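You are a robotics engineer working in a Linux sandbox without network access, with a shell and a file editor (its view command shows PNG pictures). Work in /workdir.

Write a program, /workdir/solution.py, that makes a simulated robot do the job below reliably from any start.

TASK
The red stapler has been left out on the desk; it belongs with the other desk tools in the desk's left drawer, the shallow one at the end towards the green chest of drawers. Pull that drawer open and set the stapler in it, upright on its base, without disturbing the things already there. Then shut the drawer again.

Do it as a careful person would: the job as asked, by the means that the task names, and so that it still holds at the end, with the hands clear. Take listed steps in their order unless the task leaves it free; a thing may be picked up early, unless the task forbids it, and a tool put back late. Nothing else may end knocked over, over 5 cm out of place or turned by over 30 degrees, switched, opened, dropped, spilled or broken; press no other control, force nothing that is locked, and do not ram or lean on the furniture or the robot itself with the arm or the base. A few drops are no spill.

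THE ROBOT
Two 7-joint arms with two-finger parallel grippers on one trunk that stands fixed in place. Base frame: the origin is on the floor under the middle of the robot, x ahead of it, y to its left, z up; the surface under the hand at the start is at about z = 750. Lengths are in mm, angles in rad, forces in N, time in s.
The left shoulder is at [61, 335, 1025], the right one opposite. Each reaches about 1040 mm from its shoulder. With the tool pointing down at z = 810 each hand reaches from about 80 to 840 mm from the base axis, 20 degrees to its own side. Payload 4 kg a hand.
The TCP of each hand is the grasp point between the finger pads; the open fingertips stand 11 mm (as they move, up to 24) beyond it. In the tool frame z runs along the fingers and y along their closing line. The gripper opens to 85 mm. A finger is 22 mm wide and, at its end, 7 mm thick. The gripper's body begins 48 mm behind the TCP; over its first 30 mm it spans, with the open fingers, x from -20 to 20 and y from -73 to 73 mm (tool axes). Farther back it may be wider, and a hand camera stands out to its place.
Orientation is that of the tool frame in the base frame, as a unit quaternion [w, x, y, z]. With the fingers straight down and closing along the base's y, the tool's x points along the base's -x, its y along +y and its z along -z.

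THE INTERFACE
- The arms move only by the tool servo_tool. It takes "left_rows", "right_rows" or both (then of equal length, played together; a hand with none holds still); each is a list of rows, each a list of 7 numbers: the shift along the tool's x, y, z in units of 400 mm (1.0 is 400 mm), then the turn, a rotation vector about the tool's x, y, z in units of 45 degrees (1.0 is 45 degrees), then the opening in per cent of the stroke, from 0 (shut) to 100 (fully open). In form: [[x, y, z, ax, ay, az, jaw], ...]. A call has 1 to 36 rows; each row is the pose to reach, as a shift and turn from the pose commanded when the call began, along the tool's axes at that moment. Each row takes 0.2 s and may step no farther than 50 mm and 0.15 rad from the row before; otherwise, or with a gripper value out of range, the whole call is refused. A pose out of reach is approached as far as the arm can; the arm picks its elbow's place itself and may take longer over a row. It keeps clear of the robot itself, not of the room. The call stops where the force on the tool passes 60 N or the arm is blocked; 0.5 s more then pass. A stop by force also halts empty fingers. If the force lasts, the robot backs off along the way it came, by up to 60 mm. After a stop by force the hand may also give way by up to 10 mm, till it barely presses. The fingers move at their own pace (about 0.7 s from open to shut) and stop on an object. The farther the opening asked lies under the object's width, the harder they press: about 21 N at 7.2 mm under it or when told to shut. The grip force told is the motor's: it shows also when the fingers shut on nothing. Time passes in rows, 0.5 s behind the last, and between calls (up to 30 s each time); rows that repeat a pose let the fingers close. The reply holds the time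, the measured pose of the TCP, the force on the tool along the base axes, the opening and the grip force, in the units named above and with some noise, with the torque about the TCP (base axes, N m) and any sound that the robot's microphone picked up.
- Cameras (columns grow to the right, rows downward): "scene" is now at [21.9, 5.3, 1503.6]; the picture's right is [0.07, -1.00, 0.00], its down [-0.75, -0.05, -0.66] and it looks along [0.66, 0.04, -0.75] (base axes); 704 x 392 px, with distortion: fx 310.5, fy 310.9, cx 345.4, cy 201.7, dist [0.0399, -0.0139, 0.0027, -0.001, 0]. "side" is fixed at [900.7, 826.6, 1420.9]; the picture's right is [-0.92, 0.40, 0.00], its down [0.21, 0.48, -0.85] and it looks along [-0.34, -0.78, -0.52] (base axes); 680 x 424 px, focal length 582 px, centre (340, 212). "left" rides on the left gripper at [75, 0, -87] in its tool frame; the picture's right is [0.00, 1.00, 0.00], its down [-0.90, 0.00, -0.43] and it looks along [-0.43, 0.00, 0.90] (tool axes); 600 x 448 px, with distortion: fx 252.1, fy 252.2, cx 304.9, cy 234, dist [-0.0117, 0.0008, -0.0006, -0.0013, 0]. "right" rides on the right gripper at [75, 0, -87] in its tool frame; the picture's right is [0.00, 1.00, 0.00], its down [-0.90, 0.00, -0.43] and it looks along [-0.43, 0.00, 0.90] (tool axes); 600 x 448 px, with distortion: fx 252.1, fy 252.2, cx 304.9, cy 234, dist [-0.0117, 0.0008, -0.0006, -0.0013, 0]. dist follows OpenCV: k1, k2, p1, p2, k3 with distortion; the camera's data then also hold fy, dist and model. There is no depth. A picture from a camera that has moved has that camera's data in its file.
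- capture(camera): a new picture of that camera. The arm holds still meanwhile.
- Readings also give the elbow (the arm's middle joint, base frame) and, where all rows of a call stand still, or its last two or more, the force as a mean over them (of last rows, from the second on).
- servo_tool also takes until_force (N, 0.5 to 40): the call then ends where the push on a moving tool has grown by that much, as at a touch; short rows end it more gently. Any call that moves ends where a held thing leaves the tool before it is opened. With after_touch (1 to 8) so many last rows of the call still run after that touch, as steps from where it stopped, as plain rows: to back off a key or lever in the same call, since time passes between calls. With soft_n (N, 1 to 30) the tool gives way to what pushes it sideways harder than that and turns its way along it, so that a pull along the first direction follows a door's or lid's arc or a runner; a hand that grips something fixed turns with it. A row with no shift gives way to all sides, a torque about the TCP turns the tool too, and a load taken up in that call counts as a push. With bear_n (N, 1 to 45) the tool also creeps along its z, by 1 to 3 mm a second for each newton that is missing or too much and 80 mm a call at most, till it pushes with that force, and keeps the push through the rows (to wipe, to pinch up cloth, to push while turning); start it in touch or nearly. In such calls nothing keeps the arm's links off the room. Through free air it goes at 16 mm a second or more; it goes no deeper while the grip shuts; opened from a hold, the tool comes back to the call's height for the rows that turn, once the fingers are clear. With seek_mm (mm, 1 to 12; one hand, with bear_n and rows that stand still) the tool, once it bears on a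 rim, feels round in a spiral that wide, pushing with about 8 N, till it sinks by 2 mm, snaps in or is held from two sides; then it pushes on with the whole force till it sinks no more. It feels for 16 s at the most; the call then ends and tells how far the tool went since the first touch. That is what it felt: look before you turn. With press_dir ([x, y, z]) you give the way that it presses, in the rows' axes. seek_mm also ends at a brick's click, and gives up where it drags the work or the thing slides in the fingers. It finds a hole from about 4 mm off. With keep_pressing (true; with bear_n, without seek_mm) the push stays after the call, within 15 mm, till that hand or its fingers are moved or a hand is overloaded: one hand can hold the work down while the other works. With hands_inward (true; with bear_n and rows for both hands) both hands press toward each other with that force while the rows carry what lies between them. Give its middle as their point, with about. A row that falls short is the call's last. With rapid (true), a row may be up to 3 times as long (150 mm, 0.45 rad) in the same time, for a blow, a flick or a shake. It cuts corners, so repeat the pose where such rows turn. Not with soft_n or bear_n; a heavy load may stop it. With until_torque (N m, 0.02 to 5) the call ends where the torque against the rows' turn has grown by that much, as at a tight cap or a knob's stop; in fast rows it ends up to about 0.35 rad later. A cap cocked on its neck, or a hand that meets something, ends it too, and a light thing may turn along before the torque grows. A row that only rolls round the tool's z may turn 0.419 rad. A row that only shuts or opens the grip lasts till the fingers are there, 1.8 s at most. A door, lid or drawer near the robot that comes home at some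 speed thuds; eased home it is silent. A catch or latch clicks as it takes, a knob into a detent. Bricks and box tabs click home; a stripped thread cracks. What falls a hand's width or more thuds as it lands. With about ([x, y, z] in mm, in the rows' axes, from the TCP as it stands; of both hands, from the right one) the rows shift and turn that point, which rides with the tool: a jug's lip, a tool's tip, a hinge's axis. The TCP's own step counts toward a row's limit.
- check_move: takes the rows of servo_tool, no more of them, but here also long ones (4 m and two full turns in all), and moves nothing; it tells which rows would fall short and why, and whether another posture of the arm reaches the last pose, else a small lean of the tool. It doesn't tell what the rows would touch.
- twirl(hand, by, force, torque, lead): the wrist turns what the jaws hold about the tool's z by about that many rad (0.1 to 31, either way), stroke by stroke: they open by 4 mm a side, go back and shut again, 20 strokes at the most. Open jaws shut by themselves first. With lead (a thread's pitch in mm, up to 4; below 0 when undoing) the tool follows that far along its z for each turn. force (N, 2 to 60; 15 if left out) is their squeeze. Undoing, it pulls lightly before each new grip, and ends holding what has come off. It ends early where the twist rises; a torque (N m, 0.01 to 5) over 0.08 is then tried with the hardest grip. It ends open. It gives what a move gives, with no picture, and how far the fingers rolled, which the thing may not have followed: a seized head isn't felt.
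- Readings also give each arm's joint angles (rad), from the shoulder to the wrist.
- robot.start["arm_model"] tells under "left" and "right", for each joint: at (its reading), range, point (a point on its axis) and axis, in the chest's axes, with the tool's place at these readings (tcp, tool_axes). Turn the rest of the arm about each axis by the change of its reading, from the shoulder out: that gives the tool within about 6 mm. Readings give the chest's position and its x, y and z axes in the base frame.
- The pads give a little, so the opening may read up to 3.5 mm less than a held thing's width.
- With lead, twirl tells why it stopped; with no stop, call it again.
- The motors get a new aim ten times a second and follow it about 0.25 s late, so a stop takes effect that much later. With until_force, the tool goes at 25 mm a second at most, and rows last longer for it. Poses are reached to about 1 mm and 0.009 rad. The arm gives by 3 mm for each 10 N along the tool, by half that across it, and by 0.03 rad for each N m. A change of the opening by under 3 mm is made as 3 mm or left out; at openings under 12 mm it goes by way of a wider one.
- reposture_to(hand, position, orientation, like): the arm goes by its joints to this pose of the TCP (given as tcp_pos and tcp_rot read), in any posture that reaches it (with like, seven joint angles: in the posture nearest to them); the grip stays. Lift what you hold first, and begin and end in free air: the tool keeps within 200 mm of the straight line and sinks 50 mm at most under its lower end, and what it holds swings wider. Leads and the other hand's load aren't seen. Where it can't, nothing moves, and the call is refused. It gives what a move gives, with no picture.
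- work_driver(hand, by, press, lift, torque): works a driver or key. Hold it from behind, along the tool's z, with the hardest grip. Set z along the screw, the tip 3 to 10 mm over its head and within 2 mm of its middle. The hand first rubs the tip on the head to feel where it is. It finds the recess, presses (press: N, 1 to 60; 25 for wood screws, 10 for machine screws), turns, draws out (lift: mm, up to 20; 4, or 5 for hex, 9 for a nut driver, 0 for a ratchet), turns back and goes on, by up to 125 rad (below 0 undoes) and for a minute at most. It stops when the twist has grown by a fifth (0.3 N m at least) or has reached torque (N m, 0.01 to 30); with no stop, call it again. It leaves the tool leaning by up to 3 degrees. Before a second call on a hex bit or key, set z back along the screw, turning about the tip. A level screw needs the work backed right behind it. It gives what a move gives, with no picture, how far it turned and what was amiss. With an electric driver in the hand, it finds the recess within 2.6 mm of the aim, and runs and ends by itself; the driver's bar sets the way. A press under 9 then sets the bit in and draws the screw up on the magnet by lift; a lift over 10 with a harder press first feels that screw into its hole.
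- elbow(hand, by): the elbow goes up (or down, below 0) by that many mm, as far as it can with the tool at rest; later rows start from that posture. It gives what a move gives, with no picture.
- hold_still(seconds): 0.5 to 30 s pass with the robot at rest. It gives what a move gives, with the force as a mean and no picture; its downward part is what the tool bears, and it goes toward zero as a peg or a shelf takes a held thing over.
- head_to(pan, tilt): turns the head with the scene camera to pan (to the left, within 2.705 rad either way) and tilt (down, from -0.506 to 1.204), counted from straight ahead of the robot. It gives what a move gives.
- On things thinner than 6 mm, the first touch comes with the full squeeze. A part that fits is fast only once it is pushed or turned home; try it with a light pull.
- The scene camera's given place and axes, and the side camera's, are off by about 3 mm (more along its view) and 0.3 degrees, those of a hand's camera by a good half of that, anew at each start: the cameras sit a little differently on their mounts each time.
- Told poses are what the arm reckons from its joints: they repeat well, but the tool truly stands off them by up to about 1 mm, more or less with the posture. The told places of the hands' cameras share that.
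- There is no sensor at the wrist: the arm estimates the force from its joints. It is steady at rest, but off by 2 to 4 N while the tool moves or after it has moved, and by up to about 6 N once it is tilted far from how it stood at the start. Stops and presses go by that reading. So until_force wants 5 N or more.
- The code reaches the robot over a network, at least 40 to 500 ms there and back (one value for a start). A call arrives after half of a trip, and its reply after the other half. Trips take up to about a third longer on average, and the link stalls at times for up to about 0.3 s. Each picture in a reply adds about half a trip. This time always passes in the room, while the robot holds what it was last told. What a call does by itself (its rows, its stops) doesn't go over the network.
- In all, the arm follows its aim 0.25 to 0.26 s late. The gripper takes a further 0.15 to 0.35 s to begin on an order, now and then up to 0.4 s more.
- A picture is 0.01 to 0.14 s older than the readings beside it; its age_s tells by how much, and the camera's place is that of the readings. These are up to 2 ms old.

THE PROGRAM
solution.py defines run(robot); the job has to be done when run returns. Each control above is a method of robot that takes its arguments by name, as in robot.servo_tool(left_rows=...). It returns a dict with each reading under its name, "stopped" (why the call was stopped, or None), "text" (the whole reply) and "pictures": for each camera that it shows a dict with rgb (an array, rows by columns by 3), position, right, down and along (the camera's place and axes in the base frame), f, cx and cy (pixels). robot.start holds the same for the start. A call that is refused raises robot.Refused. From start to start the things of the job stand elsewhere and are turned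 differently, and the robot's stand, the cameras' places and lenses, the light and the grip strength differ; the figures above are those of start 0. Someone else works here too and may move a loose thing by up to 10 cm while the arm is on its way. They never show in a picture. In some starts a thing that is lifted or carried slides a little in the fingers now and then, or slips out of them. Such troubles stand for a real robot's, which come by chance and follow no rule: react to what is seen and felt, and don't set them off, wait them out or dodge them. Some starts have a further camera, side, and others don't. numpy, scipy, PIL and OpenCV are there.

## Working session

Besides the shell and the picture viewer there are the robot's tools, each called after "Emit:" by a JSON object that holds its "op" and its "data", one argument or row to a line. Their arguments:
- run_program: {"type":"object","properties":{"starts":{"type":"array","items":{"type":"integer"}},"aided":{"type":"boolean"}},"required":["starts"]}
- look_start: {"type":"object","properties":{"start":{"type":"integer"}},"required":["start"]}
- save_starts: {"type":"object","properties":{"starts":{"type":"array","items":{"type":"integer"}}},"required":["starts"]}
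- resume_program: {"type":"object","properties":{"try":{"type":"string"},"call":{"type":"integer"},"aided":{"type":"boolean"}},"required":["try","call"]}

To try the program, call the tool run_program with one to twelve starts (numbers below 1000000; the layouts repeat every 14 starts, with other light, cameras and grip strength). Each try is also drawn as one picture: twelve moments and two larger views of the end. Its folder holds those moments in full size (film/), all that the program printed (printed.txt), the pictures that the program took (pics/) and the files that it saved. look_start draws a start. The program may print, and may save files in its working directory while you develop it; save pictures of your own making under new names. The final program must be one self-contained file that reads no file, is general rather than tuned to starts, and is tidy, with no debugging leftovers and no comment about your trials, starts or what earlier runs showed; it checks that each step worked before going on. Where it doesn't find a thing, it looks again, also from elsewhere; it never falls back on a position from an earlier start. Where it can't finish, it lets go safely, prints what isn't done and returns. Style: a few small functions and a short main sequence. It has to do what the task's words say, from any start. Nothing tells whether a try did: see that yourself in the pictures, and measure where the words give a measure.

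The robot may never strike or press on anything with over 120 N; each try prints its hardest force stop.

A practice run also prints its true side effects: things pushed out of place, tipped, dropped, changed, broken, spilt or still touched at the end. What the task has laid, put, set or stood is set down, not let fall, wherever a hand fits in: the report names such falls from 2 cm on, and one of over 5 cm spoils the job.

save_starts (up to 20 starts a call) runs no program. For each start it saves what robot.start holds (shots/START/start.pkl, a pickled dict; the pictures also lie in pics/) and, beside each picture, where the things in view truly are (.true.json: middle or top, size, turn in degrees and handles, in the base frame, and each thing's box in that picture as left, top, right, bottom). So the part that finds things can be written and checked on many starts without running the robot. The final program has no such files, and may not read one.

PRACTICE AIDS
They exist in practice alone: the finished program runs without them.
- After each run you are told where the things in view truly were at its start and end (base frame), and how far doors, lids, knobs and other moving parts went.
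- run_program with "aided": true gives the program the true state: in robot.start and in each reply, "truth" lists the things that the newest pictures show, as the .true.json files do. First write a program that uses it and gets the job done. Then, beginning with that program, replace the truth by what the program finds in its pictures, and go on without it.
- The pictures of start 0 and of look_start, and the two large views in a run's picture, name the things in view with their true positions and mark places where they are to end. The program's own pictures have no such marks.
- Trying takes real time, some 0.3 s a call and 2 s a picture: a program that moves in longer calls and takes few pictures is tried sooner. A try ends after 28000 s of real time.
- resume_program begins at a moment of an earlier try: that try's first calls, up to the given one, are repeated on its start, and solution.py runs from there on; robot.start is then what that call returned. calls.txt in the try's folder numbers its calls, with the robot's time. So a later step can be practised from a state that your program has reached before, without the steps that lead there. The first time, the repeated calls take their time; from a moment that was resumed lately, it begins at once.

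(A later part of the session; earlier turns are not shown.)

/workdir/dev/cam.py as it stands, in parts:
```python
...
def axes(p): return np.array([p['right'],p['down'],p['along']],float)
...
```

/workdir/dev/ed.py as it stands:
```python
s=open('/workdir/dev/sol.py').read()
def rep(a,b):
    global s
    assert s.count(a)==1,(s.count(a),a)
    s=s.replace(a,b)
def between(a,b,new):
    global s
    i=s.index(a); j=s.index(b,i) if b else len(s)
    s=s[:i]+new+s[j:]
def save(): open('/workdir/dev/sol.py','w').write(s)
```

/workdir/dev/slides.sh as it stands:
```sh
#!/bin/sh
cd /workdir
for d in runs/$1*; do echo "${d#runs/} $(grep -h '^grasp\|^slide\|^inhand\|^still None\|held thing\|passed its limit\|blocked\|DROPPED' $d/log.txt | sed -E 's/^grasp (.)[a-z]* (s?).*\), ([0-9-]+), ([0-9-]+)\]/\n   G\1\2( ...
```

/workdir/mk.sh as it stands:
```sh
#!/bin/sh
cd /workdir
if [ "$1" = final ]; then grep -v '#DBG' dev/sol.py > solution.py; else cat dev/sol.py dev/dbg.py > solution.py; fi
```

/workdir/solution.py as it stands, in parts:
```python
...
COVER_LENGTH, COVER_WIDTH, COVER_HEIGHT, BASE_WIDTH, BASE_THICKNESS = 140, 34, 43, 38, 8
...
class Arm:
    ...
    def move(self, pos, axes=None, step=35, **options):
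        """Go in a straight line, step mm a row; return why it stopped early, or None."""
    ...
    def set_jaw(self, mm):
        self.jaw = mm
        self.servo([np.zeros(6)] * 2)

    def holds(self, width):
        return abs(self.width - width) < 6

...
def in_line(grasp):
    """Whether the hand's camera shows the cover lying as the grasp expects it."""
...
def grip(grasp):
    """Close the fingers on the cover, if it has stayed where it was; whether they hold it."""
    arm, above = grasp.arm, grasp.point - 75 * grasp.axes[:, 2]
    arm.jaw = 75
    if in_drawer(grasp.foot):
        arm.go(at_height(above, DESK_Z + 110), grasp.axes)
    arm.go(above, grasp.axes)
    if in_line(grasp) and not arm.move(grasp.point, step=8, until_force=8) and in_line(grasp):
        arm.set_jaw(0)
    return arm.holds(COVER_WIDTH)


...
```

View /workdir/pics/ends032.png

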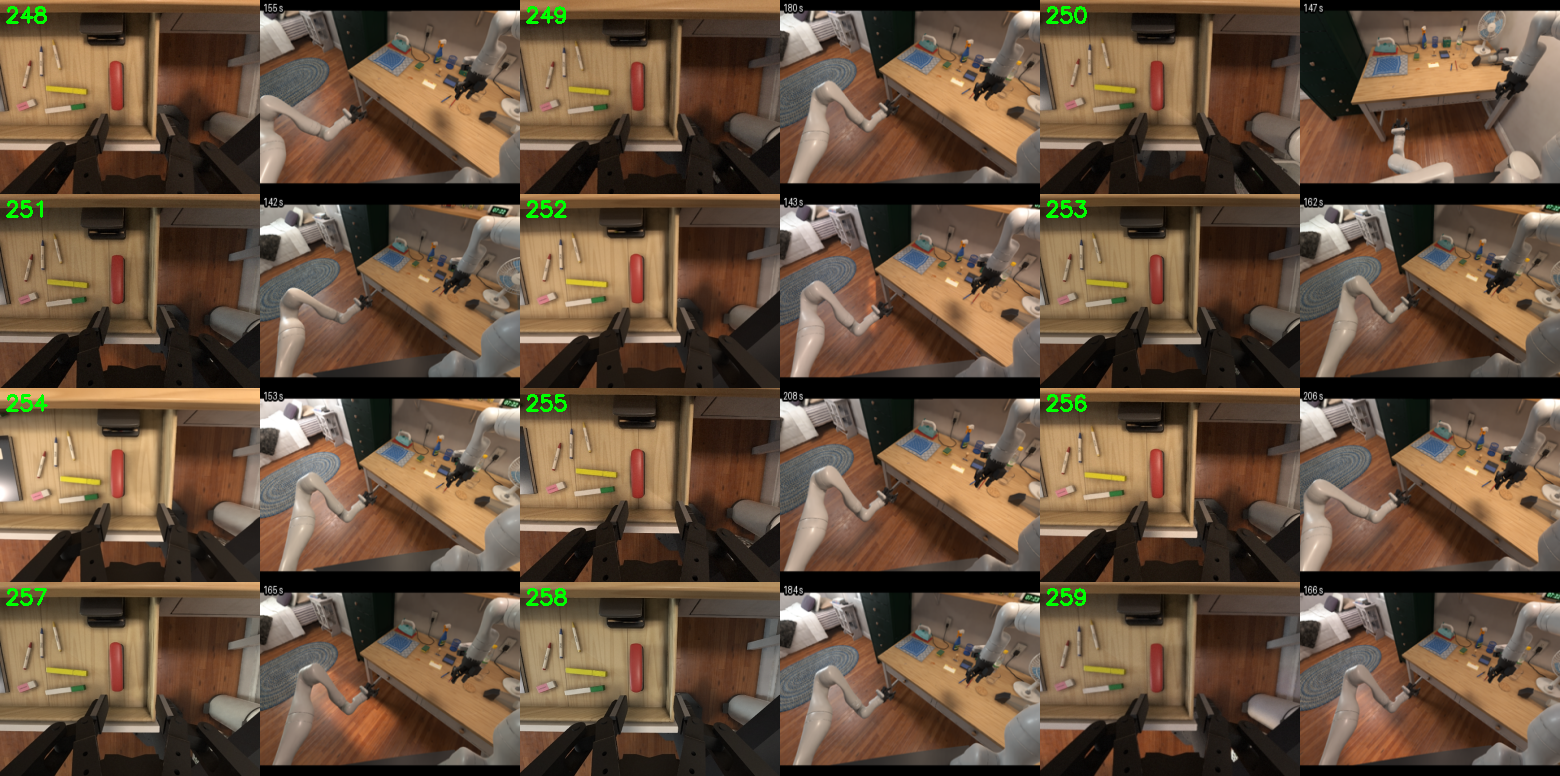

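View /workdir/pics/b.png

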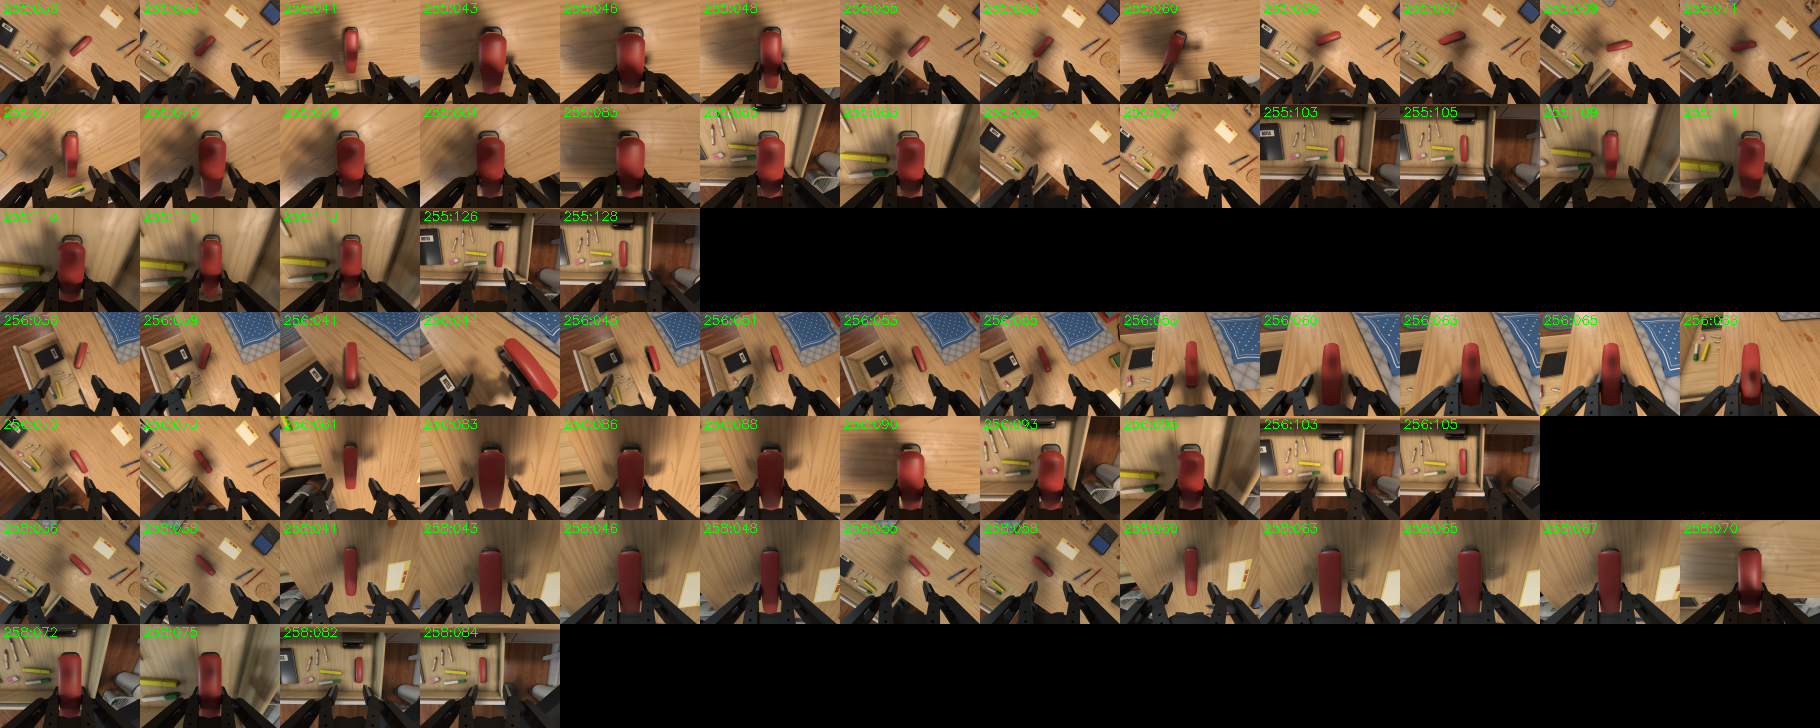

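View /workdir/pics/a.png

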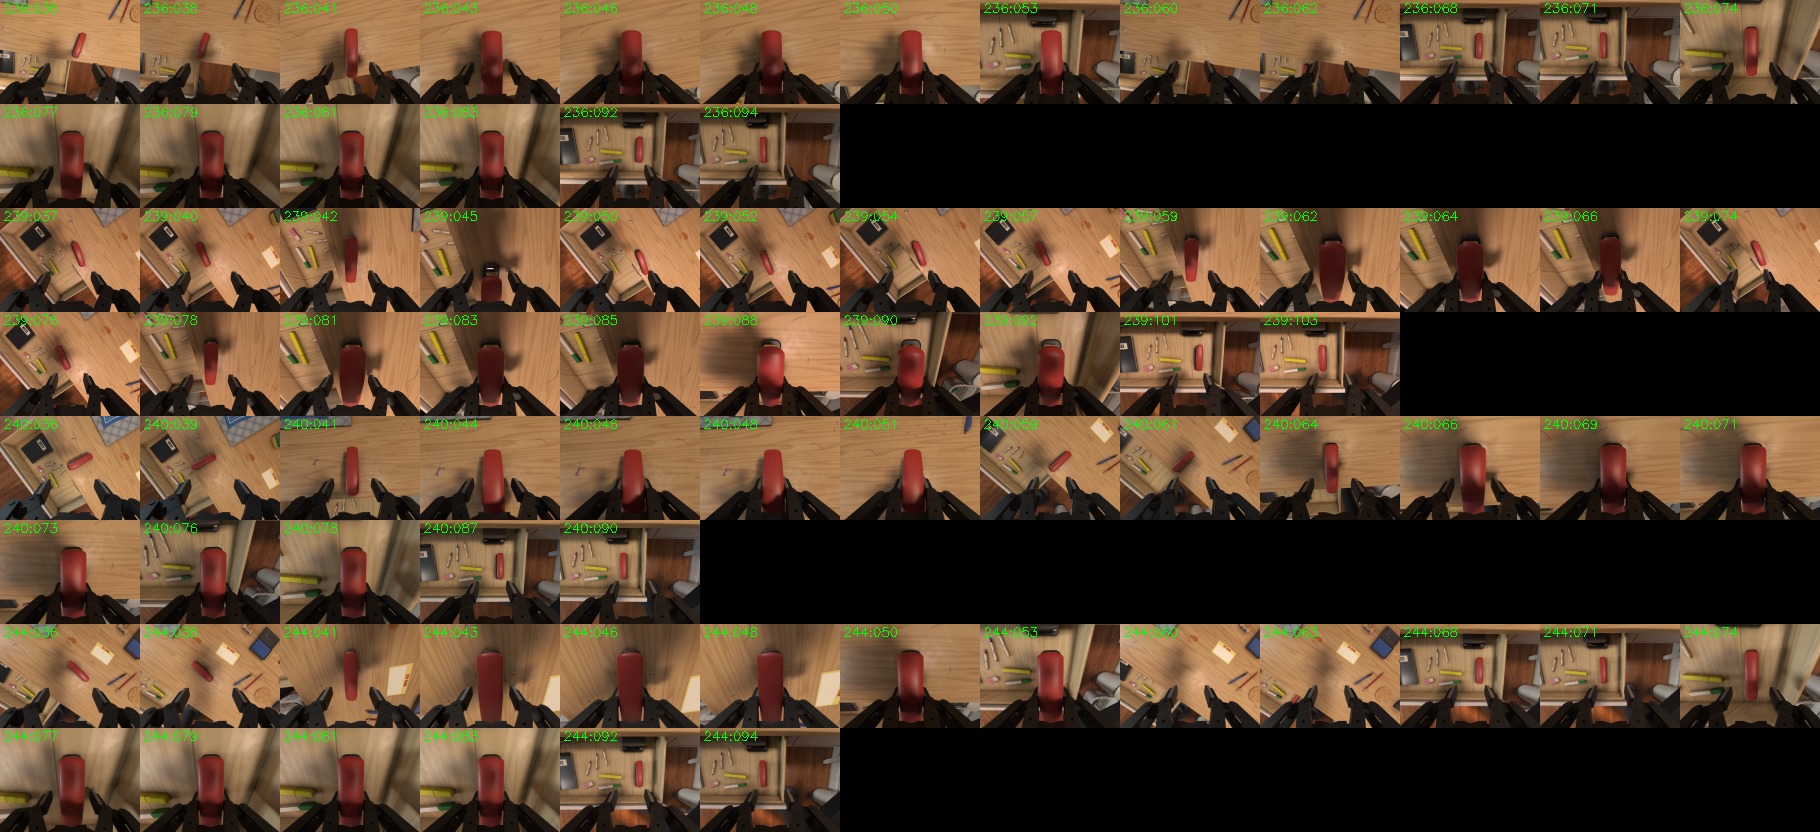

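```bash
cd /workdir && grep -n -A14 'slide \[-0.3  0.   0.6' runs/030_start228/log.txt | cut -c1-250; for s in 031_start236 031_start244; do echo $s; sed -n 38,52p runs/$s/calls.txt; done; cat dev/dbg.py
```

```text
78:slide [-0.3  0.   0.6] 0.716 [nan nan nan]
79-right [532.3 -78.1 803.2] w 36.1 F [2.5, -0.8, -2.5] q [0.328, 0.815, -0.272, 1.492, 0.255, 0.869, -1.463] t 149.8 None []
80-slide [-0.2  0.  -0.7] 0.752 [nan nan nan]
81-right [533.5 -77.9 684.5] w 20.1 F [0.3, -1.4, 3.6] q [0.375, 1.018, -0.192, 1.524, 0.286, 0.623, -1.489] t 152.2 None []
82-right [532.  -78.4 683.4] w 55.5 F [-0.3, 0.8, 1.3] q [0.379, 1.018, -0.19, 1.524, 0.284, 0.625, -1.492] t 154.4 None []
83-right [532.4 -77.6 738.3] w 55.5 F [0.6, -0.1, -1.8] q [0.354, 0.92, -0.234, 1.524, 0.284, 0.73, -1.492] t 155.4 None []
84-right [532.5 -78.  860.5] w 55.5 F [0.7, -0.6, 1.6] q [0.319, 0.733, -0.297, 1.443, 0.239, 0.998, -1.454] t 157.1 None []
85-right [ 643.2 -201.7 1005.9] w 55.5 F [-2.4, 0.7, 0.1] q [-0.086, 0.562, -0.531, 1.353, 0.387, 1.007, -0.346] t 159.6 None []
86-right [ 655.4 -292.2 1008.1] w 55.5 F [0.8, 0.1, 1.3] q [-0.288, 0.565, -0.571, 1.354, 0.358, 1.0, -0.164] t 161.2 None []
87-intersect [534.  -70.2 642.5] [0.432, 0.432] [[91.921, 23.364], [91.424, 24.6]]
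88-right [533.5  -5.  855.3] w 55.5 F [-0.4, -1.5, 0.1] q [0.702, 0.801, -0.124, 1.347, 0.476, 1.051, -1.824] t 164.4 None []
89-right [468.2 -69.8 856.3] w 55.5 F [1.6, -0.1, -0.7] q [0.693, 0.623, -0.106, 1.71, 0.499, 0.869, -1.895] t 166.0 None []
90-intersect [535.3 -73.4 652.5] [0.035, 0.035] [[142.71, 36.168], [142.247, 36.283]]
91-truth [None, None] tilt -0.0
92-cover [array([535.3, -73.4, 652.5]), array([ 0.7, -0.7, -0. ]), 137.773, 35.141] -42.677 [-161.159, -231.794]
031_start236
38 79.6 s capture
39 81.8 s servo_tool
40 81.8 s capture
41 84.8 s servo_tool
42 84.9 s capture
43 86.3 s servo_tool
44 88.3 s servo_tool
45 89.3 s servo_tool
46 90.5 s servo_tool
47 92.6 s servo_tool
48 92.7 s capture
49 93.9 s servo_tool
50 94.0 s capture
51 97.3 s reposture_to
52 98.4 s head_to
031_start244
38 82.9 s capture
39 86.1 s servo_tool
40 86.2 s capture
41 89.2 s servo_tool
42 89.3 s capture
43 92.0 s servo_tool
44 93.9 s servo_tool
45 94.9 s servo_tool
46 97.0 s servo_tool
47 99.6 s servo_tool
48 99.7 s capture
49 101.7 s servo_tool
50 101.8 s capture
51 103.7 s reposture_to
52 104.8 s head_to


_LOG = open('log.txt', 'w')
np.set_printoptions(precision=1, suppress=True, linewidth=250, legacy='1.25')
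def _r(x):
    if isinstance(x, (float, np.floating)): return round(float(x), 3)
    if isinstance(x, (list, tuple)): return [_r(y) for y in x]
    return x
def log(*a):
    print(*map(_r, a), file=_LOG, flush=True)
def true_stapler(arm):
    return next(((x['centre'], x['yaw'], x['tilt']) for x in getattr(arm, 'last', {}).get('truth', []) if x['name'] == 'stapler'), None)
def true_foot(arm):
    s = true_stapler(arm)
    return np.full(3, np.nan) if s is None else arm.axes.T @ (np.array(s[0]) - 16 * UP - arm.pos)
```

```bash
cd /workdir && ./mk.sh && echo debug build
```

```text
debug build
```

Emit:
{"op": "run_program", "data": {
  "starts": [236,244,255],
  "aided": true
}}

```text
start 236: the program ran to its end; ended at 132 s after 70 calls; force stops 0; side effects: none; picture: runs/033_start236/film.png
truly, at the start (base frame, mm): desk left drawer middle [955.0, 157.0, 633.0], slid to 0.0 (shut 0.0, open 380.0); stapler middle [830.0, -215.0, 766.0], turned -11.0 degrees; stapler arm middle [831.0, -215.0, 791.0], turned to -0.0 degrees (shut 0.0, open 9.0)
truly, at the end (base frame, mm): desk left drawer middle [955.0, 157.0, 633.0], slid to 0.0 (shut 0.0, open 380.0); stapler middle [918.0, -77.0, 623.0], turned 0.0 degrees; stapler arm middle [919.0, -77.0, 648.0], turned to -0.0 degrees (shut 0.0, open 9.0)
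truly, parts that move: desk left drawer slides from 0 (shut) to 380 (open) mm: 0 at the start, 0 to 331.1 on the way, 0 at the end; stapler arm turns from 0 (shut) to 9 (open) degrees: -0 at the start, -0 to -0 on the way, -0 at the end; notebook cover turns from 0 (shut) to 175 (open) degrees: -0 at the start, -0 to -0 on the way, -0 at the end; hole punch lever turns from 0 (shut) to 16 (open) degrees: -0 at the start, -0 to -0 on the way, -0 at the end; desk right drawer slides from 0 (shut) to 380 (open) mm: 0 at the start, 0 to 0 on the way, 0 at the end
The stapler stands in the drawer, and the drawer is shut.

start 244: the program ran to its end; ended at 155 s after 83 calls; force stops 0; side effects: none; picture: runs/033_start244/film.png
truly, at the start (base frame, mm): desk left drawer middle [928.0, -210.0, 633.0], slid to 0.0 (shut 0.0, open 380.0); stapler middle [724.0, -423.0, 766.0], turned 38.0 degrees; stapler arm middle [725.0, -422.0, 791.0], turned to -0.0 degrees (shut 0.0, open 9.0); pen middle [643.0, -658.0, 755.0], turned -65.0 degrees
truly, at the end (base frame, mm): desk left drawer middle [928.0, -210.0, 633.0], slid to 0.0 (shut 0.0, open 380.0); stapler middle [734.0, -351.0, 623.0], turned -45.0 degrees; pen middle [643.0, -658.0, 755.0], turned -65.0 degrees; pencil middle [615.0, -714.0, 754.0], turned -53.0 degrees; coaster middle [523.0, -778.0, 753.0], turned -135.0 degrees
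truly, parts that move: desk left drawer slides from 0 (shut) to 380 (open) mm: 0 at the start, 0 to 333.2 on the way, 0 at the end; stapler arm turns from 0 (shut) to 9 (open) degrees: -0 at the start, -0 to 0.4 on the way, -0 at the end; notebook cover turns from 0 (shut) to 175 (open) degrees: -0 at the start, -0 to -0 on the way, -0 at the end; hole punch lever turns from 0 (shut) to 16 (open) degrees: -0 at the start, -0 to -0 on the way, -0 at the end
The stapler stands in the drawer, and the drawer is shut.

start 255: the program ran to its end; ended at 166 s after 84 calls; force stops 0; side effects: none; picture: runs/033_start255/film.png
truly, at the start (base frame, mm): desk left drawer middle [964.0, -246.0, 633.0], slid to 0.0 (shut 0.0, open 380.0); stapler middle [693.0, -416.0, 766.0], turned 128.0 degrees; stapler arm middle [692.0, -415.0, 791.0], turned to -0.0 degrees (shut 0.0, open 9.0); pen middle [669.0, -703.0, 755.0], turned -65.0 degrees
truly, at the end (base frame, mm): desk left drawer middle [964.0, -246.0, 633.0], slid to 0.0 (shut 0.0, open 380.0); stapler middle [783.0, -354.0, 623.0], turned 136.0 degrees; stapler arm middle [782.0, -353.0, 648.0], turned to -0.0 degrees (shut 0.0, open 9.0)
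truly, parts that move: desk left drawer slides from 0 (shut) to 380 (open) mm: 0 at the start, 0 to 337.1 on the way, 0 at the end; stapler arm turns from 0 (shut) to 9 (open) degrees: -0 at the start, -0 to 6.4 on the way, -0 at the end; notebook cover turns from 0 (shut) to 175 (open) degrees: -0 at the start, -0 to -0 on the way, -0 at the end; hole punch lever turns from 0 (shut) to 16 (open) degrees: -0 at the start, -0 to -0 on the way, -0 at the end
The stapler stands in the drawer, and the drawer is shut.
```

```bash
cd /workdir && ./mk.sh final && cmp solution.py dev/final_v2.py && echo final restored; for s in 236 244 255; do echo "== $s"; grep -E '^(right|left) .* w (3[0-9]|[0-2]?[0-9])\.|^slide|^truth|^grasp' runs/033_start$s/log.txt | grep -v '^left' | sed -E 's/ q \[[^]]*\]//' | cut -c1-200; done
```

```text
final restored
== 236
truth [[[830.0, -215.0, 766.0], -11.0, 0], [[830.0, -215.0, 766.0], -11.0, 0]] tilt -0.0
grasp right [array([ 1. , -0.2, -0. ]), 15, 0]
right [ 831.  -215.3  784.6] w 35.2 F [-1.7, 0.5, 2.9] t 74.3 None []
right [ 830.7 -214.5  805.1] w 35.2 F [0.1, -1.2, -0.8] t 76.2 None []
slide [ 0.   0.  -0.4] 0.372 [-0.7 -0.4 -0.6]
right [813.1 -77.2 804.3] w 35.2 F [0.1, -0.6, 0.3] t 78.4 None []
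slide [ 0.4  0.  -2.1] 2.159 [-1.   0.8 -0.5]
right [588.6 -76.1 800.4] w 34.9 F [1.7, -1.3, 0.0] t 82.5 None []
slide [-1.8  0.   0.2] 1.8 [-3.2 -0.1  2.1]
right [589.7 -77.2 688. ] w 34.9 F [0.9, -0.4, -1.1] t 84.4 None []
slide [-2.1  0.   0.8] 2.255 [-3.8 -0.3  2.6]
right [588.9 -77.3 650.3] w 34.9 F [2.4, -1.0, -0.8] t 87.0 stopped in row 10 (right hand): the force on the tool changed by as much as was asked; the commanded pose now lies on the row's line, as far
right [588.9 -76.9 649.9] w 34.9 F [2.2, -1.7, -1.3] t 88.0 stopped in row 2 (right hand): the force on the tool changed by as much as was asked; the commanded pose now lies on the row's line, as far 
== 244
truth [[[724.0, -423.0, 766.0], 38.0, 0], [[724.0, -423.0, 766.0], 38.0, 0]] tilt -0.0
grasp right [array([0.8, 0.6, 0. ]), 0, 0]
truth [[[724.0, -423.0, 766.0], 38.0, 0], [[661.0, -423.0, 766.0], 48.0, 0]] tilt 0.0
grasp right [array([0.7, 0.7, 0. ]), 0, 0]
right [ 661.7 -421.5  782. ] w 35.5 F [-2.0, -1.8, 1.7] t 94.7 None []
right [ 661.9 -421.6  802.5] w 35.2 F [-2.5, -2.2, -1.8] t 96.1 None []
slide [-0.   0.   0.1] 0.056 [-1.6  0.1  0.5]
right [ 658.8 -276.7  801.7] w 35.2 F [-1.4, -2.0, -1.5] t 99.7 None []
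slide [-1.1 -0.   0.9] 1.458 [-1.1 -0.1 -0.3]
right [ 499.8 -115.1  803. ] w 35.2 F [0.7, -1.2, -2.4] t 102.9 None []
slide [-0.9 -0.   0.1] 0.888 [-1.3 -0.2  0. ]
right [ 499.5 -115.8  684. ] w 35.2 F [-1.6, -3.5, -0.9] t 104.8 None []
slide [-1.3 -0.   0.9] 1.641 [-1.7  0.7 -0. ]
right [ 499.6 -116.8  638.7] w 35.5 F [-3.4, -2.0, 1.4] t 107.6 None []
== 255
truth [[[693.0, -416.0, 766.0], 128.0, 0], [[693.0, -416.0, 766.0], 128.0, 0]] tilt -0.0
grasp right [array([ 0.6, -0.8, -0. ]), 0, 0]
truth [[[693.0, -416.0, 766.0], 128.0, 0], [[737.0, -381.0, 766.0], 99.0, 0]] tilt -0.0
grasp right [array([ 0.2, -1. , -0. ]), 0, 0]
right [ 738.6 -380.7  780.9] w 35.2 F [0.4, 0.1, 0.0] t 102.7 None []
right [ 738.2 -380.7  802.3] w 35.2 F [-0.8, -0.5, -3.2] t 104.0 None []
slide [ 0.2 -0.  -0.2] 0.322 [-0.7  0.1 -0.7]
right [ 720.1 -287.7  802.3] w 35.2 F [-0.5, -0.2, -3.7] t 105.9 None []
slide [-0.3 -0.  -0.4] 0.465 [-1.3 -1.  -1.7]
right [ 544.5 -116.3  801.6] w 35.2 F [1.1, -0.6, -2.7] t 109.3 None []
slide [-0.3 -0.  -0.4] 0.474 [-0.4  0.1 -1.4]
right [ 545.8 -115.8  683.4] w 35.2 F [-0.9, 0.7, -2.1] t 111.2 None []
slide [-0.1 -0.  -0.4] 0.457 [-1.3  0.1 -1.6]
right [ 545.4 -116.8  637.9] w 35.6 F [-0.3, -0.1, -1.3] t 115.2 stopped in row 10 (right hand): the force on the tool changed by as much as was asked; the commanded pose now lies on the row's line, a
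right [ 545.4 -116.4  637.8] w 35.6 F [-1.0, -1.3, 2.0] t 116.0 None []
```

```bash
cd /workdir && grep -E '^still|^truth|^grasp|^right .* w 7' runs/033_start255/log.txt | sed -E 's/ q \[[^]]*\]//' | cut -c1-170 | head -12; cd dev && python3 - <<'E'
from ed import *
rep('''    if in_line(grasp) and not arm.move(grasp.point, step=8, until_force=8) and in_line(grasp):
        arm.set_jaw(0)
    return arm.holds(COVER_WIDTH)
''','''    for back in (35, 0):
        if arm.move(grasp.point - back * grasp.axes[:, 2], step=8, until_force=8) or not in_line(grasp):
            return False
    arm.set_jaw(0)
    return arm.holds(COVER_WIDTH)
''')
save()
E
cd .. && ./mk.sh && grep -n -A14 '^def grip' solution.py
```

```text
truth [[[693.0, -416.0, 766.0], 128.0, 0], [[693.0, -416.0, 766.0], 128.0, 0]] tilt -0.0
grasp right [array([ 0.6, -0.8, -0. ]), 0, 0]
right [ 694.6 -415.6  856.6] w 75.2 F [-0.7, 0.4, -0.6] t 80.6 None []
still -1.865 -0.912 -1.0 134.385 36.565
right [ 698.  -416.   811.6] w 75.9 F [-1.2, 1.5, 3.5] t 83.9 stopped in row 9 (right hand): the force on the tool changed by as much as was asked; the commanded pose now
right [ 696.9 -417.9  863.2] w 75.2 F [-0.3, -0.7, -0.6] t 85.0 None []
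right [ 697.2 -417.3  863.8] w 75.2 F [0.1, -1.1, -1.2] t 85.8 None []
right [ 653.  -364.9 1006.7] w 75.2 F [-1.6, -1.1, -0.5] t 88.0 None []
right [ 641.8 -453.6 1007.3] w 75.2 F [-0.7, -0.3, 0.7] t 89.3 None []
right [ 695.8 -333.  1007.4] w 75.2 F [-1.5, -1.2, 0.5] t 90.9 None []
right [ 689.2 -421.5 1008.4] w 75.2 F [-1.4, -1.5, -0.3] t 92.9 None []
truth [[[693.0, -416.0, 766.0], 128.0, 0], [[737.0, -381.0, 766.0], 99.0, 0]] tilt -0.0
587:def grip(grasp):
588-    """Close the fingers on the cover, if it has stayed where it was; whether they hold it."""
589-    arm, above = grasp.arm, grasp.point - 75 * grasp.axes[:, 2]
590-    arm.jaw = 75
591-    if in_drawer(grasp.foot):
592-        arm.go(at_height(above, DESK_Z + 110), grasp.axes)
593-    arm.go(above, grasp.axes)
594-    for back in (35, 0):
595-        if arm.move(grasp.point - back * grasp.axes[:, 2], step=8, until_force=8) or not in_line(grasp):
596-            return False
597-    arm.set_jaw(0)
598-    return arm.holds(COVER_WIDTH)
599-
600-
601-def end_in_hand(grasp):
```

Emit:
{"op": "run_program", "data": {
  "starts": [260,261,262,263,264,265,266,267,268,269,270,271]
}}

```text
start 260: the program ran to its end; ended at 168 s after 71 calls; force stops 0; side effects: none; picture: runs/034_start260/film.png
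truly, at the start (base frame, mm): desk left drawer middle [964.0, -246.0, 633.0], slid to 0.0 (shut 0.0, open 380.0); stapler middle [837.0, -358.0, 766.0], turned -112.0 degrees; stapler arm middle [837.0, -359.0, 791.0], turned to -0.0 degrees (shut 0.0, open 9.0); pen middle [674.0, -660.0, 755.0], turned -65.0 degrees
truly, at the end (base frame, mm): desk left drawer middle [964.0, -246.0, 633.0], slid to 0.0 (shut 0.0, open 380.0); stapler middle [773.0, -387.0, 623.0], turned 135.0 degrees; pen middle [674.0, -660.0, 755.0], turned -65.0 degrees
truly, parts that move: desk left drawer slides from 0 (shut) to 380 (open) mm: 0 at the start, 0 to 338.3 on the way, 0 at the end; stapler arm turns from 0 (shut) to 9 (open) degrees: -0 at the start, -0 to 2.4 on the way, -0 at the end; notebook cover turns from 0 (shut) to 175 (open) degrees: -0 at the start, -0 to -0 on the way, -0 at the end; hole punch lever turns from 0 (shut) to 16 (open) degrees: -0 at the start, -0 to -0 on the way, -0 at the end
The stapler stands in the drawer, and the drawer is shut.

start 261: the program ran to its end; ended at 147 s after 71 calls; force stops 0; side effects: none; picture: runs/034_start261/film.png
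truly, at the start (base frame, mm): desk left drawer middle [964.0, -246.0, 633.0], slid to 0.0 (shut 0.0, open 380.0); stapler middle [638.0, -423.0, 766.0], turned -138.0 degrees; stapler arm middle [637.0, -424.0, 791.0], turned to -0.0 degrees (shut 0.0, open 9.0); pen middle [664.0, -708.0, 755.0], turned -65.0 degrees; pencil middle [636.0, -764.0, 754.0], turned -53.0 degrees; index card middle [841.0, -615.0, 750.0], its own corners [[856.0, -543.0, 750.0], [771.0, -637.0, 750.0], [827.0, -688.0, 750.0], [912.0, -593.0, 750.0]], 100% lying open; coaster middle [559.0, -813.0, 753.0], turned -135.0 degrees
truly, at the end (base frame, mm): desk left drawer middle [964.0, -246.0, 633.0], slid to 0.0 (shut 0.0, open 380.0); stapler middle [787.0, -371.0, 623.0], turned 136.0 degrees; stapler arm middle [786.0, -370.0, 648.0], turned to -0.0 degrees (shut 0.0, open 9.0)
truly, parts that move: desk left drawer slides from 0 (shut) to 380 (open) mm: 0 at the start, 0 to 334.3 on the way, 0 at the end; stapler arm turns from 0 (shut) to 9 (open) degrees: -0 at the start, -0 to 0.2 on the way, -0 at the end; notebook cover turns from 0 (shut) to 175 (open) degrees: -0 at the start, -0 to -0 on the way, -0 at the end; hole punch lever turns from 0 (shut) to 16 (open) degrees: -0 at the start, -0 to -0 on the way, -0 at the end
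The stapler stands in the drawer, and the drawer is shut.

start 262: the program ran to its end; ended at 145 s after 71 calls; force stops 0; side effects: none; picture: runs/034_start262/film.png
truly, at the start (base frame, mm): desk left drawer middle [928.0, -140.0, 633.0], slid to 0.0 (shut 0.0, open 380.0); stapler middle [798.0, -44.0, 766.0], turned -145.0 degrees; stapler arm middle [797.0, -45.0, 791.0], turned to -0.0 degrees (shut 0.0, open 9.0)
truly, at the end (base frame, mm): desk left drawer middle [928.0, -140.0, 633.0], slid to 0.0 (shut 0.0, open 380.0); stapler middle [734.0, -283.0, 623.0], turned 135.0 degrees; pen middle [627.0, -603.0, 755.0], turned -65.0 degrees; coaster middle [523.0, -707.0, 753.0], turned -135.0 degrees; pencil middle [599.0, -660.0, 754.0], turned -53.0 degrees; stapler arm middle [733.0, -282.0, 648.0], turned to -0.0 degrees (shut 0.0, open 9.0)
truly, parts that move: desk left drawer slides from 0 (shut) to 380 (open) mm: 0 at the start, 0 to 333.4 on the way, 0 at the end; stapler arm turns from 0 (shut) to 9 (open) degrees: -0 at the start, -0 to -0 on the way, -0 at the end; notebook cover turns from 0 (shut) to 175 (open) degrees: -0 at the start, -0 to -0 on the way, -0 at the end; hole punch lever turns from 0 (shut) to 16 (open) degrees: -0 at the start, -0 to -0 on the way, -0 at the end
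The stapler stands in the drawer, and the drawer is shut.

start 263: the program ran to its end; ended at 177 s after 85 calls; force stops 0; side effects: none; picture: runs/034_start263/film.png
truly, at the start (base frame, mm): desk left drawer middle [964.0, -246.0, 633.0], slid to 0.0 (shut 0.0, open 380.0); stapler middle [767.0, -240.0, 766.0], turned 109.0 degrees; stapler arm middle [766.0, -239.0, 791.0], turned to -0.0 degrees (shut 0.0, open 9.0)
truly, at the end (base frame, mm): desk left drawer middle [964.0, -246.0, 633.0], slid to 0.0 (shut 0.0, open 380.0); stapler middle [773.0, -385.0, 623.0], turned 135.0 degrees
truly, parts that move: desk left drawer slides from 0 (shut) to 380 (open) mm: 0 at the start, 0 to 337.9 on the way, 0 at the end; stapler arm turns from 0 (shut) to 9 (open) degrees: -0 at the start, -0 to -0 on the way, -0 at the end; notebook cover turns from 0 (shut) to 175 (open) degrees: -0 at the start, -0 to -0 on the way, -0 at the end; hole punch lever turns from 0 (shut) to 16 (open) degrees: -0 at the start, -0 to -0 on the way, -0 at the end
The stapler stands in the drawer, and the drawer is shut.

start 264: the program ran to its end; ended at 156 s after 70 calls; force stops 0; side effects: none; picture: runs/034_start264/film.png
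truly, at the start (base frame, mm): desk left drawer middle [955.0, 157.0, 633.0], slid to 0.0 (shut 0.0, open 380.0); stapler middle [830.0, -215.0, 766.0], turned -11.0 degrees; stapler arm middle [831.0, -215.0, 791.0], turned to -0.0 degrees (shut 0.0, open 9.0)
truly, at the end (base frame, mm): desk left drawer middle [955.0, 157.0, 633.0], slid to 0.0 (shut 0.0, open 380.0); stapler middle [922.0, -81.0, 623.0], turned 0.0 degrees
truly, parts that move: desk left drawer slides from 0 (shut) to 380 (open) mm: 0 at the start, 0 to 337.9 on the way, 0 at the end; stapler arm turns from 0 (shut) to 9 (open) degrees: -0 at the start, -0 to -0 on the way, -0 at the end; notebook cover turns from 0 (shut) to 175 (open) degrees: -0 at the start, -0 to -0 on the way, -0 at the end; hole punch lever turns from 0 (shut) to 16 (open) degrees: -0 at the start, -0 to -0 on the way, -0 at the end; desk right drawer slides from 0 (shut) to 380 (open) mm: 0 at the start, 0 to 0 on the way, 0 at the end
The stapler stands in the drawer, and the drawer is shut.

start 265: the program ran to its end; ended at 166 s after 72 calls; force stops 0; side effects: none; picture: runs/034_start265/film.png
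truly, at the start (base frame, mm): desk left drawer middle [964.0, -175.0, 633.0], slid to 0.0 (shut 0.0, open 380.0); stapler middle [723.0, -259.0, 766.0], turned -64.0 degrees; stapler arm middle [724.0, -261.0, 791.0], turned to -0.0 degrees (shut 0.0, open 9.0)
truly, at the end (base frame, mm): desk left drawer middle [964.0, -175.0, 633.0], slid to 0.0 (shut 0.0, open 380.0); stapler middle [774.0, -318.0, 623.0], turned -45.0 degrees; pen middle [674.0, -627.0, 755.0], turned -65.0 degrees; coaster middle [559.0, -742.0, 753.0], turned -135.0 degrees; pencil middle [646.0, -684.0, 754.0], turned -53.0 degrees
truly, parts that move: desk left drawer slides from 0 (shut) to 380 (open) mm: 0 at the start, 0 to 340 on the way, 0 at the end; stapler arm turns from 0 (shut) to 9 (open) degrees: -0 at the start, -0 to -0 on the way, -0 at the end; notebook cover turns from 0 (shut) to 175 (open) degrees: -0 at the start, -0 to -0 on the way, -0 at the end; hole punch lever turns from 0 (shut) to 16 (open) degrees: -0 at the start, -0 to -0 on the way, -0 at the end
The stapler stands in the drawer, and the drawer is shut.

start 266: the program ran to its end; ended at 161 s after 71 calls; force stops 0; side effects: none; picture: runs/034_start266/film.png
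truly, at the start (base frame, mm): desk left drawer middle [893.0, -175.0, 633.0], slid to 0.0 (shut 0.0, open 380.0); stapler middle [788.0, -326.0, 766.0], turned -144.0 degrees; stapler arm middle [787.0, -327.0, 791.0], turned to -0.0 degrees (shut 0.0, open 9.0); pen middle [598.0, -633.0, 755.0], turned -65.0 degrees; index card middle [771.0, -544.0, 750.0], its own corners [[785.0, -472.0, 750.0], [700.0, -566.0, 750.0], [757.0, -617.0, 750.0], [842.0, -523.0, 750.0]], 100% lying open; pencil middle [569.0, -689.0, 754.0], turned -53.0 degrees
truly, at the end (base frame, mm): desk left drawer middle [893.0, -175.0, 633.0], slid to 0.0 (shut 0.0, open 380.0); stapler middle [703.0, -317.0, 623.0], turned 135.0 degrees; pen middle [598.0, -633.0, 755.0], turned -65.0 degrees; pencil middle [569.0, -689.0, 754.0], turned -53.0 degrees; coaster middle [488.0, -742.0, 753.0], turned -135.0 degrees
truly, parts that move: desk left drawer slides from 0 (shut) to 380 (open) mm: 0 at the start, 0 to 339.5 on the way, 0 at the end; stapler arm turns from 0 (shut) to 9 (open) degrees: -0 at the start, -0 to 0.2 on the way, -0 at the end; notebook cover turns from 0 (shut) to 175 (open) degrees: -0 at the start, -0 to -0 on the way, -0 at the end; hole punch lever turns from 0 (shut) to 16 (open) degrees: -0 at the start, -0 to -0 on the way, -0 at the end
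The stapler stands in the drawer, and the drawer is shut.

start 267: the program ran to its end; ended at 168 s after 71 calls; force stops 0; side effects: none; picture: runs/034_start267/film.png
truly, at the start (base frame, mm): desk left drawer middle [964.0, -246.0, 633.0], slid to 0.0 (shut 0.0, open 380.0); stapler middle [784.0, -199.0, 766.0], turned -148.0 degrees; stapler arm middle [783.0, -199.0, 791.0], turned to -0.0 degrees (shut 0.0, open 9.0)
truly, at the end (base frame, mm): desk left drawer middle [964.0, -246.0, 633.0], slid to 0.0 (shut 0.0, open 380.0); stapler middle [768.0, -387.0, 623.0], turned 135.0 degrees
truly, parts that move: desk left drawer slides from 0 (shut) to 380 (open) mm: 0 at the start, 0 to 338.7 on the way, 0 at the end; stapler arm turns from 0 (shut) to 9 (open) degrees: -0 at the start, -0 to -0 on the way, -0 at the end; notebook cover turns from 0 (shut) to 175 (open) degrees: -0 at the start, -0 to -0 on the way, -0 at the end; hole punch lever turns from 0 (shut) to 16 (open) degrees: -0 at the start, -0 to -0 on the way, -0 at the end
The stapler stands in the drawer, and the drawer is shut.

start 268: the program ran to its end; ended at 156 s after 71 calls; force stops 0; side effects: none; picture: runs/034_start268/film.png
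truly, at the start (base frame, mm): desk left drawer middle [928.0, -210.0, 633.0], slid to 0.0 (shut 0.0, open 380.0); stapler middle [806.0, -147.0, 766.0], turned -48.0 degrees; stapler arm middle [807.0, -148.0, 791.0], turned to -0.0 degrees (shut 0.0, open 9.0)
truly, at the end (base frame, mm): desk left drawer middle [928.0, -210.0, 633.0], slid to -0.0 (shut 0.0, open 380.0); stapler middle [743.0, -356.0, 623.0], turned -45.0 degrees; pen middle [640.0, -626.0, 755.0], turned -65.0 degrees; pencil middle [612.0, -682.0, 754.0], turned -53.0 degrees; coaster middle [523.0, -778.0, 753.0], turned -135.0 degrees
truly, parts that move: desk left drawer slides from 0 (shut) to 380 (open) mm: 0 at the start, 0 to 338.3 on the way, -0 at the end; stapler arm turns from 0 (shut) to 9 (open) degrees: -0 at the start, -0 to 0.1 on the way, -0 at the end; notebook cover turns from 0 (shut) to 175 (open) degrees: -0 at the start, -0 to -0 on the way, -0 at the end; hole punch lever turns from 0 (shut) to 16 (open) degrees: -0 at the start, -0 to -0 on the way, -0 at the end
The stapler stands in the drawer, and the drawer is shut.

start 269: the program ran to its end; ended at 157 s after 85 calls; force stops 0; side effects: none; picture: runs/034_start269/film.png
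truly, at the start (base frame, mm): desk left drawer middle [964.0, -246.0, 633.0], slid to 0.0 (shut 0.0, open 380.0); stapler middle [693.0, -416.0, 766.0], turned 128.0 degrees; stapler arm middle [692.0, -415.0, 791.0], turned to -0.0 degrees (shut 0.0, open 9.0)
truly, at the end (base frame, mm): desk left drawer middle [964.0, -246.0, 633.0], slid to 0.0 (shut 0.0, open 380.0); stapler middle [768.0, -388.0, 623.0], turned 135.0 degrees
truly, parts that move: desk left drawer slides from 0 (shut) to 380 (open) mm: 0 at the start, 0 to 336.5 on the way, 0 at the end; stapler arm turns from 0 (shut) to 9 (open) degrees: -0 at the start, -0 to -0 on the way, -0 at the end; notebook cover turns from 0 (shut) to 175 (open) degrees: -0 at the start, -0 to -0 on the way, -0 at the end; hole punch lever turns from 0 (shut) to 16 (open) degrees: -0 at the start, -0 to -0 on the way, -0 at the end
The stapler stands in the drawer, and the drawer is shut.

start 270: the program ran to its end; ended at 188 s after 91 calls; force stops 0; side effects: none; picture: runs/034_start270/film.png
truly, at the start (base frame, mm): desk left drawer middle [964.0, -175.0, 633.0], slid to 0.0 (shut 0.0, open 380.0); stapler middle [922.0, -8.0, 766.0], turned -176.0 degrees
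truly, at the end (base frame, mm): desk left drawer middle [964.0, -175.0, 633.0], slid to -0.0 (shut 0.0, open 380.0); stapler middle [778.0, -311.0, 623.0], turned 136.0 degrees; pen middle [673.0, -628.0, 755.0], turned -65.0 degrees; coaster middle [559.0, -742.0, 753.0], turned -135.0 degrees; pencil middle [645.0, -684.0, 754.0], turned -53.0 degrees; stapler arm middle [777.0, -310.0, 648.0], turned to -0.0 degrees (shut 0.0, open 9.0)
truly, parts that move: desk left drawer slides from 0 (shut) to 380 (open) mm: 0 at the start, 0 to 335.5 on the way, -0 at the end; stapler arm turns from 0 (shut) to 9 (open) degrees: -0 at the start, -0 to 0.4 on the way, -0 at the end; notebook cover turns from 0 (shut) to 175 (open) degrees: -0 at the start, -0 to -0 on the way, -0 at the end; hole punch lever turns from 0 (shut) to 16 (open) degrees: -0 at the start, -0 to -0 on the way, -0 at the end
The stapler stands in the drawer, and the drawer is shut.

start 271: the program ran to its end; ended at 152 s after 71 calls; force stops 0; side effects: none; picture: runs/034_start271/film.png
truly, at the start (base frame, mm): desk left drawer middle [964.0, -246.0, 633.0], slid to 0.0 (shut 0.0, open 380.0); stapler middle [693.0, -328.0, 766.0], turned -165.0 degrees; stapler arm middle [692.0, -328.0, 791.0], turned to -0.0 degrees (shut 0.0, open 9.0)
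truly, at the end (base frame, mm): desk left drawer middle [964.0, -246.0, 633.0], slid to 0.0 (shut 0.0, open 380.0); stapler middle [771.0, -386.0, 623.0], turned 135.0 degrees
truly, parts that move: desk left drawer slides from 0 (shut) to 380 (open) mm: 0 at the start, 0 to 339.9 on the way, 0 at the end; stapler arm turns from 0 (shut) to 9 (open) degrees: -0 at the start, -0 to -0 on the way, -0 at the end; notebook cover turns from 0 (shut) to 175 (open) degrees: -0 at the start, -0 to -0 on the way, -0 at the end; hole punch lever turns from 0 (shut) to 16 (open) degrees: -0 at the start, -0 to -0 on the way, -0 at the end
The stapler stands in the drawer, and the drawer is shut.
```

```bash
cd /workdir && for d in runs/034_*; do echo "$(basename $d): $(grep -E '^still|^grasp' $d/log.txt | awk '/^grasp/{printf " | G(%s%s)", $(NF-1), $NF} /^still/{if($2=="None") printf " None"; else printf " (%.0f,%.0f)", $2, $3}')"; done; dev/slides.sh 034
```

```text
034_start260:  | G(18,-9]) (1,-1) (1,-1)
034_start261:  | G(0,0]) (-3,1) (-3,0)
034_start262:  | G(18,0]) (-0,-1) (-0,-1)
034_start263:  | G(21,0]) (64,-29) | G(6,0]) (-1,-3) (-1,-3)
034_start264:  | G(15,0]) (0,-2) (0,-2)
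034_start265:  | G(0,0]) (3,-3) (3,-3)
034_start266:  | G(6,0]) (-2,-0) (-2,-1)
034_start267:  | G(9,0]) (-3,-1) (-3,-1)
034_start268:  | G(30,0]) (-3,0) (-2,-0)
034_start269:  | G(0,0]) (-85,21) | G(0,0]) (-2,-1) (-3,0)
034_start270:  | G(45,0]) (9,-1) (9,-2) | G(0,0]) (-2,-1) (-2,-1)
034_start271:  | G(0,0]) (-2,0) (-2,-0)
034_start260     Gr(18,-9) [0 0 -1] [0 0 -1] [1 0 -1] [0 0 -1]  
034_start261     Gr(0,0) [0 0 0] [0 0 -1] [0 0 -1] [0 0 -2]  
034_start262     Gr(18,0) [0 0 0] [1 0 1] [0 0 3] [0 0 6]  
034_start263     Gr(21,0)     Gr(6,0) [0 0 0] [0 0 -1] [0 0 -2] [0 0 -1]  
034_start264     Gr(15,0) [0 0 1] [0 0 3] [0 0 2] [0 0 1]  
034_start265     Gr(0,0) [0 0 2] [0 0 1] [0 0 2] [0 0 2]  
034_start266     Gr(6,0) [0 0 1] [-1 0 0] [0 0 1] [0 0 0]  
034_start267     Gr(9,0) [1 0 -1] [1 0 0] [0 0 0] [1 0 0]  
034_start268     Gr(30,0) [0 0 0] [0 0 1] [0 0 0] [0 0 0]  
034_start269     Gr(0,0)     Gr(0,0) [0 0 0] [0 0 0] [0 0 0] [0 0 0]  
034_start270     Gr(45,0) [-12 0 16] [-10 0 3]     Gr(0,0) [0 0 0] [0 0 -2] [0 0 -1] [0 0 0]  
034_start271     Gr(0,0) [0 0 -1] [0 0 -1] [0 0 -1] [0 0 0]  
```

```bash
cd /workdir && ls -lt dev/harness_*.py dev/lean.sh; cat dev/lean.sh; diff <(cat dev/sol.py dev/dbg.py) runs/029_start54/solution.py | head -80; ls runs | grep ^029
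```

```text
-rw-r--r-- 1 agent agent   87 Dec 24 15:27 dev/harness_park.py
-rw-r--r-- 1 agent agent  396 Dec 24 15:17 dev/lean.sh
-rw-r--r-- 1 agent agent 1132 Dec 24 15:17 dev/harness_lean.py
-rw-r--r-- 1 agent agent 1093 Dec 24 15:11 dev/harness_drop.py
-rw-r--r-- 1 agent agent  814 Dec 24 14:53 dev/harness_watch.py
-rw-r--r-- 1 agent agent  893 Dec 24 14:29 dev/harness_knob.py
-rw-r--r-- 1 agent agent 1720 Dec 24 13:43 dev/harness_tip.py
cd /workdir; for d in runs/$1_*; do echo "== ${d#runs/} $(sed -n '/DROPPED/,$p' $d/log.txt | grep '^truth\|^cover\|^grasp\|^slide\|^still\|held thing\|passed its limit\|blocked' | sed -E 's/array//g; s/^truth \[(None|\[\[[^]]*\][^]]*\]), /T /; s/^cover \[\(\[[^,]*,[^,]*, *([0-9.]+).*/z=\1/; s/([0-9])\.[0-9]+/\1/g; s/\(\[[^]]*\]\), //; s/ +/ /g' | cut -c1-80 | tr '\n' '|' | cut -c1-600)"; done
462,463c462,463
<     found = red_blobs(pic, point, slope)
<     return nearest([blob for blob in found if 60 < blob.length < 230 and 10 < blob.width < 70], point)
---
>     return nearest([blob for blob in red_blobs(pic, point, slope) if 60 < blob.length < 230 and 10 < blob.width < 70],
>                    point)
478,481c478
<     """Locate the red cover from two places above it, or with a slant from before it; None if not seen.
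< 
<     The axis is given with the cover's darker side to its left.
<     """
---
>     """Locate the red cover from two places above it, with its darker side to the left; None if not seen."""
594,597c591,592
<     for back in (35, 0):
<         if arm.move(grasp.point - back * grasp.axes[:, 2], step=8, until_force=8) or not in_line(grasp):
<             return False
<     arm.set_jaw(0)
---
>     if in_line(grasp) and not arm.move(grasp.point, step=8, until_force=8) and in_line(grasp):
>         arm.set_jaw(0)
738a734,761
> 
> _deliver, _n = deliver, [0]
> _run = run
> MODE = [None]
> def deliver(grasp, desk, path, axes):
>     if in_drawer(path[-1]) and not in_drawer(grasp.foot) and _n[0] == 0:
>         _n[0] = 1
>         arm, points = grasp.arm, np.array(path) + grasp.point - grasp.foot
>         arm.move(points[0], step=20)
>         arm.move(points[1], axes, step=20)
>         arm.move(points[2], axes, step=20)
>         f = MODE[0]
>         axes = hand_axes(turned(desk.inward, 30 * (f * 7 % 1) - 15), max(grasp.pitch, 12) + 27 + 12 * (f * 13 % 1), 0)
>         here = desk.point(-100 + 25 * f, -225, 0) + UP * points[2][2]
>         arm.move(here + 30 * UP - 20 * desk.inward, axes, step=20)
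>         arm.move(at_height(here - 20 * desk.inward, 730), axes, step=20)
>         arm.move(at_height(here, 720), axes, step=20)
>         arm.move(at_height(here, 660), axes, step=5, until_force=5)
>         arm.set_jaw(50)
>         arm.jaw = 56
>         log('DROPPED at', f)
>         return None
>     return _deliver(grasp, desk, path, axes)
> def run(robot):
>     import zlib
>     h = zlib.crc32(robot.start['pictures']['scene']['rgb'].tobytes())
>     MODE[0] = (h % 1000) / 1000
>     _run(robot)
029_start201
029_start206
029_start208
029_start220
029_start54
029_start55
```

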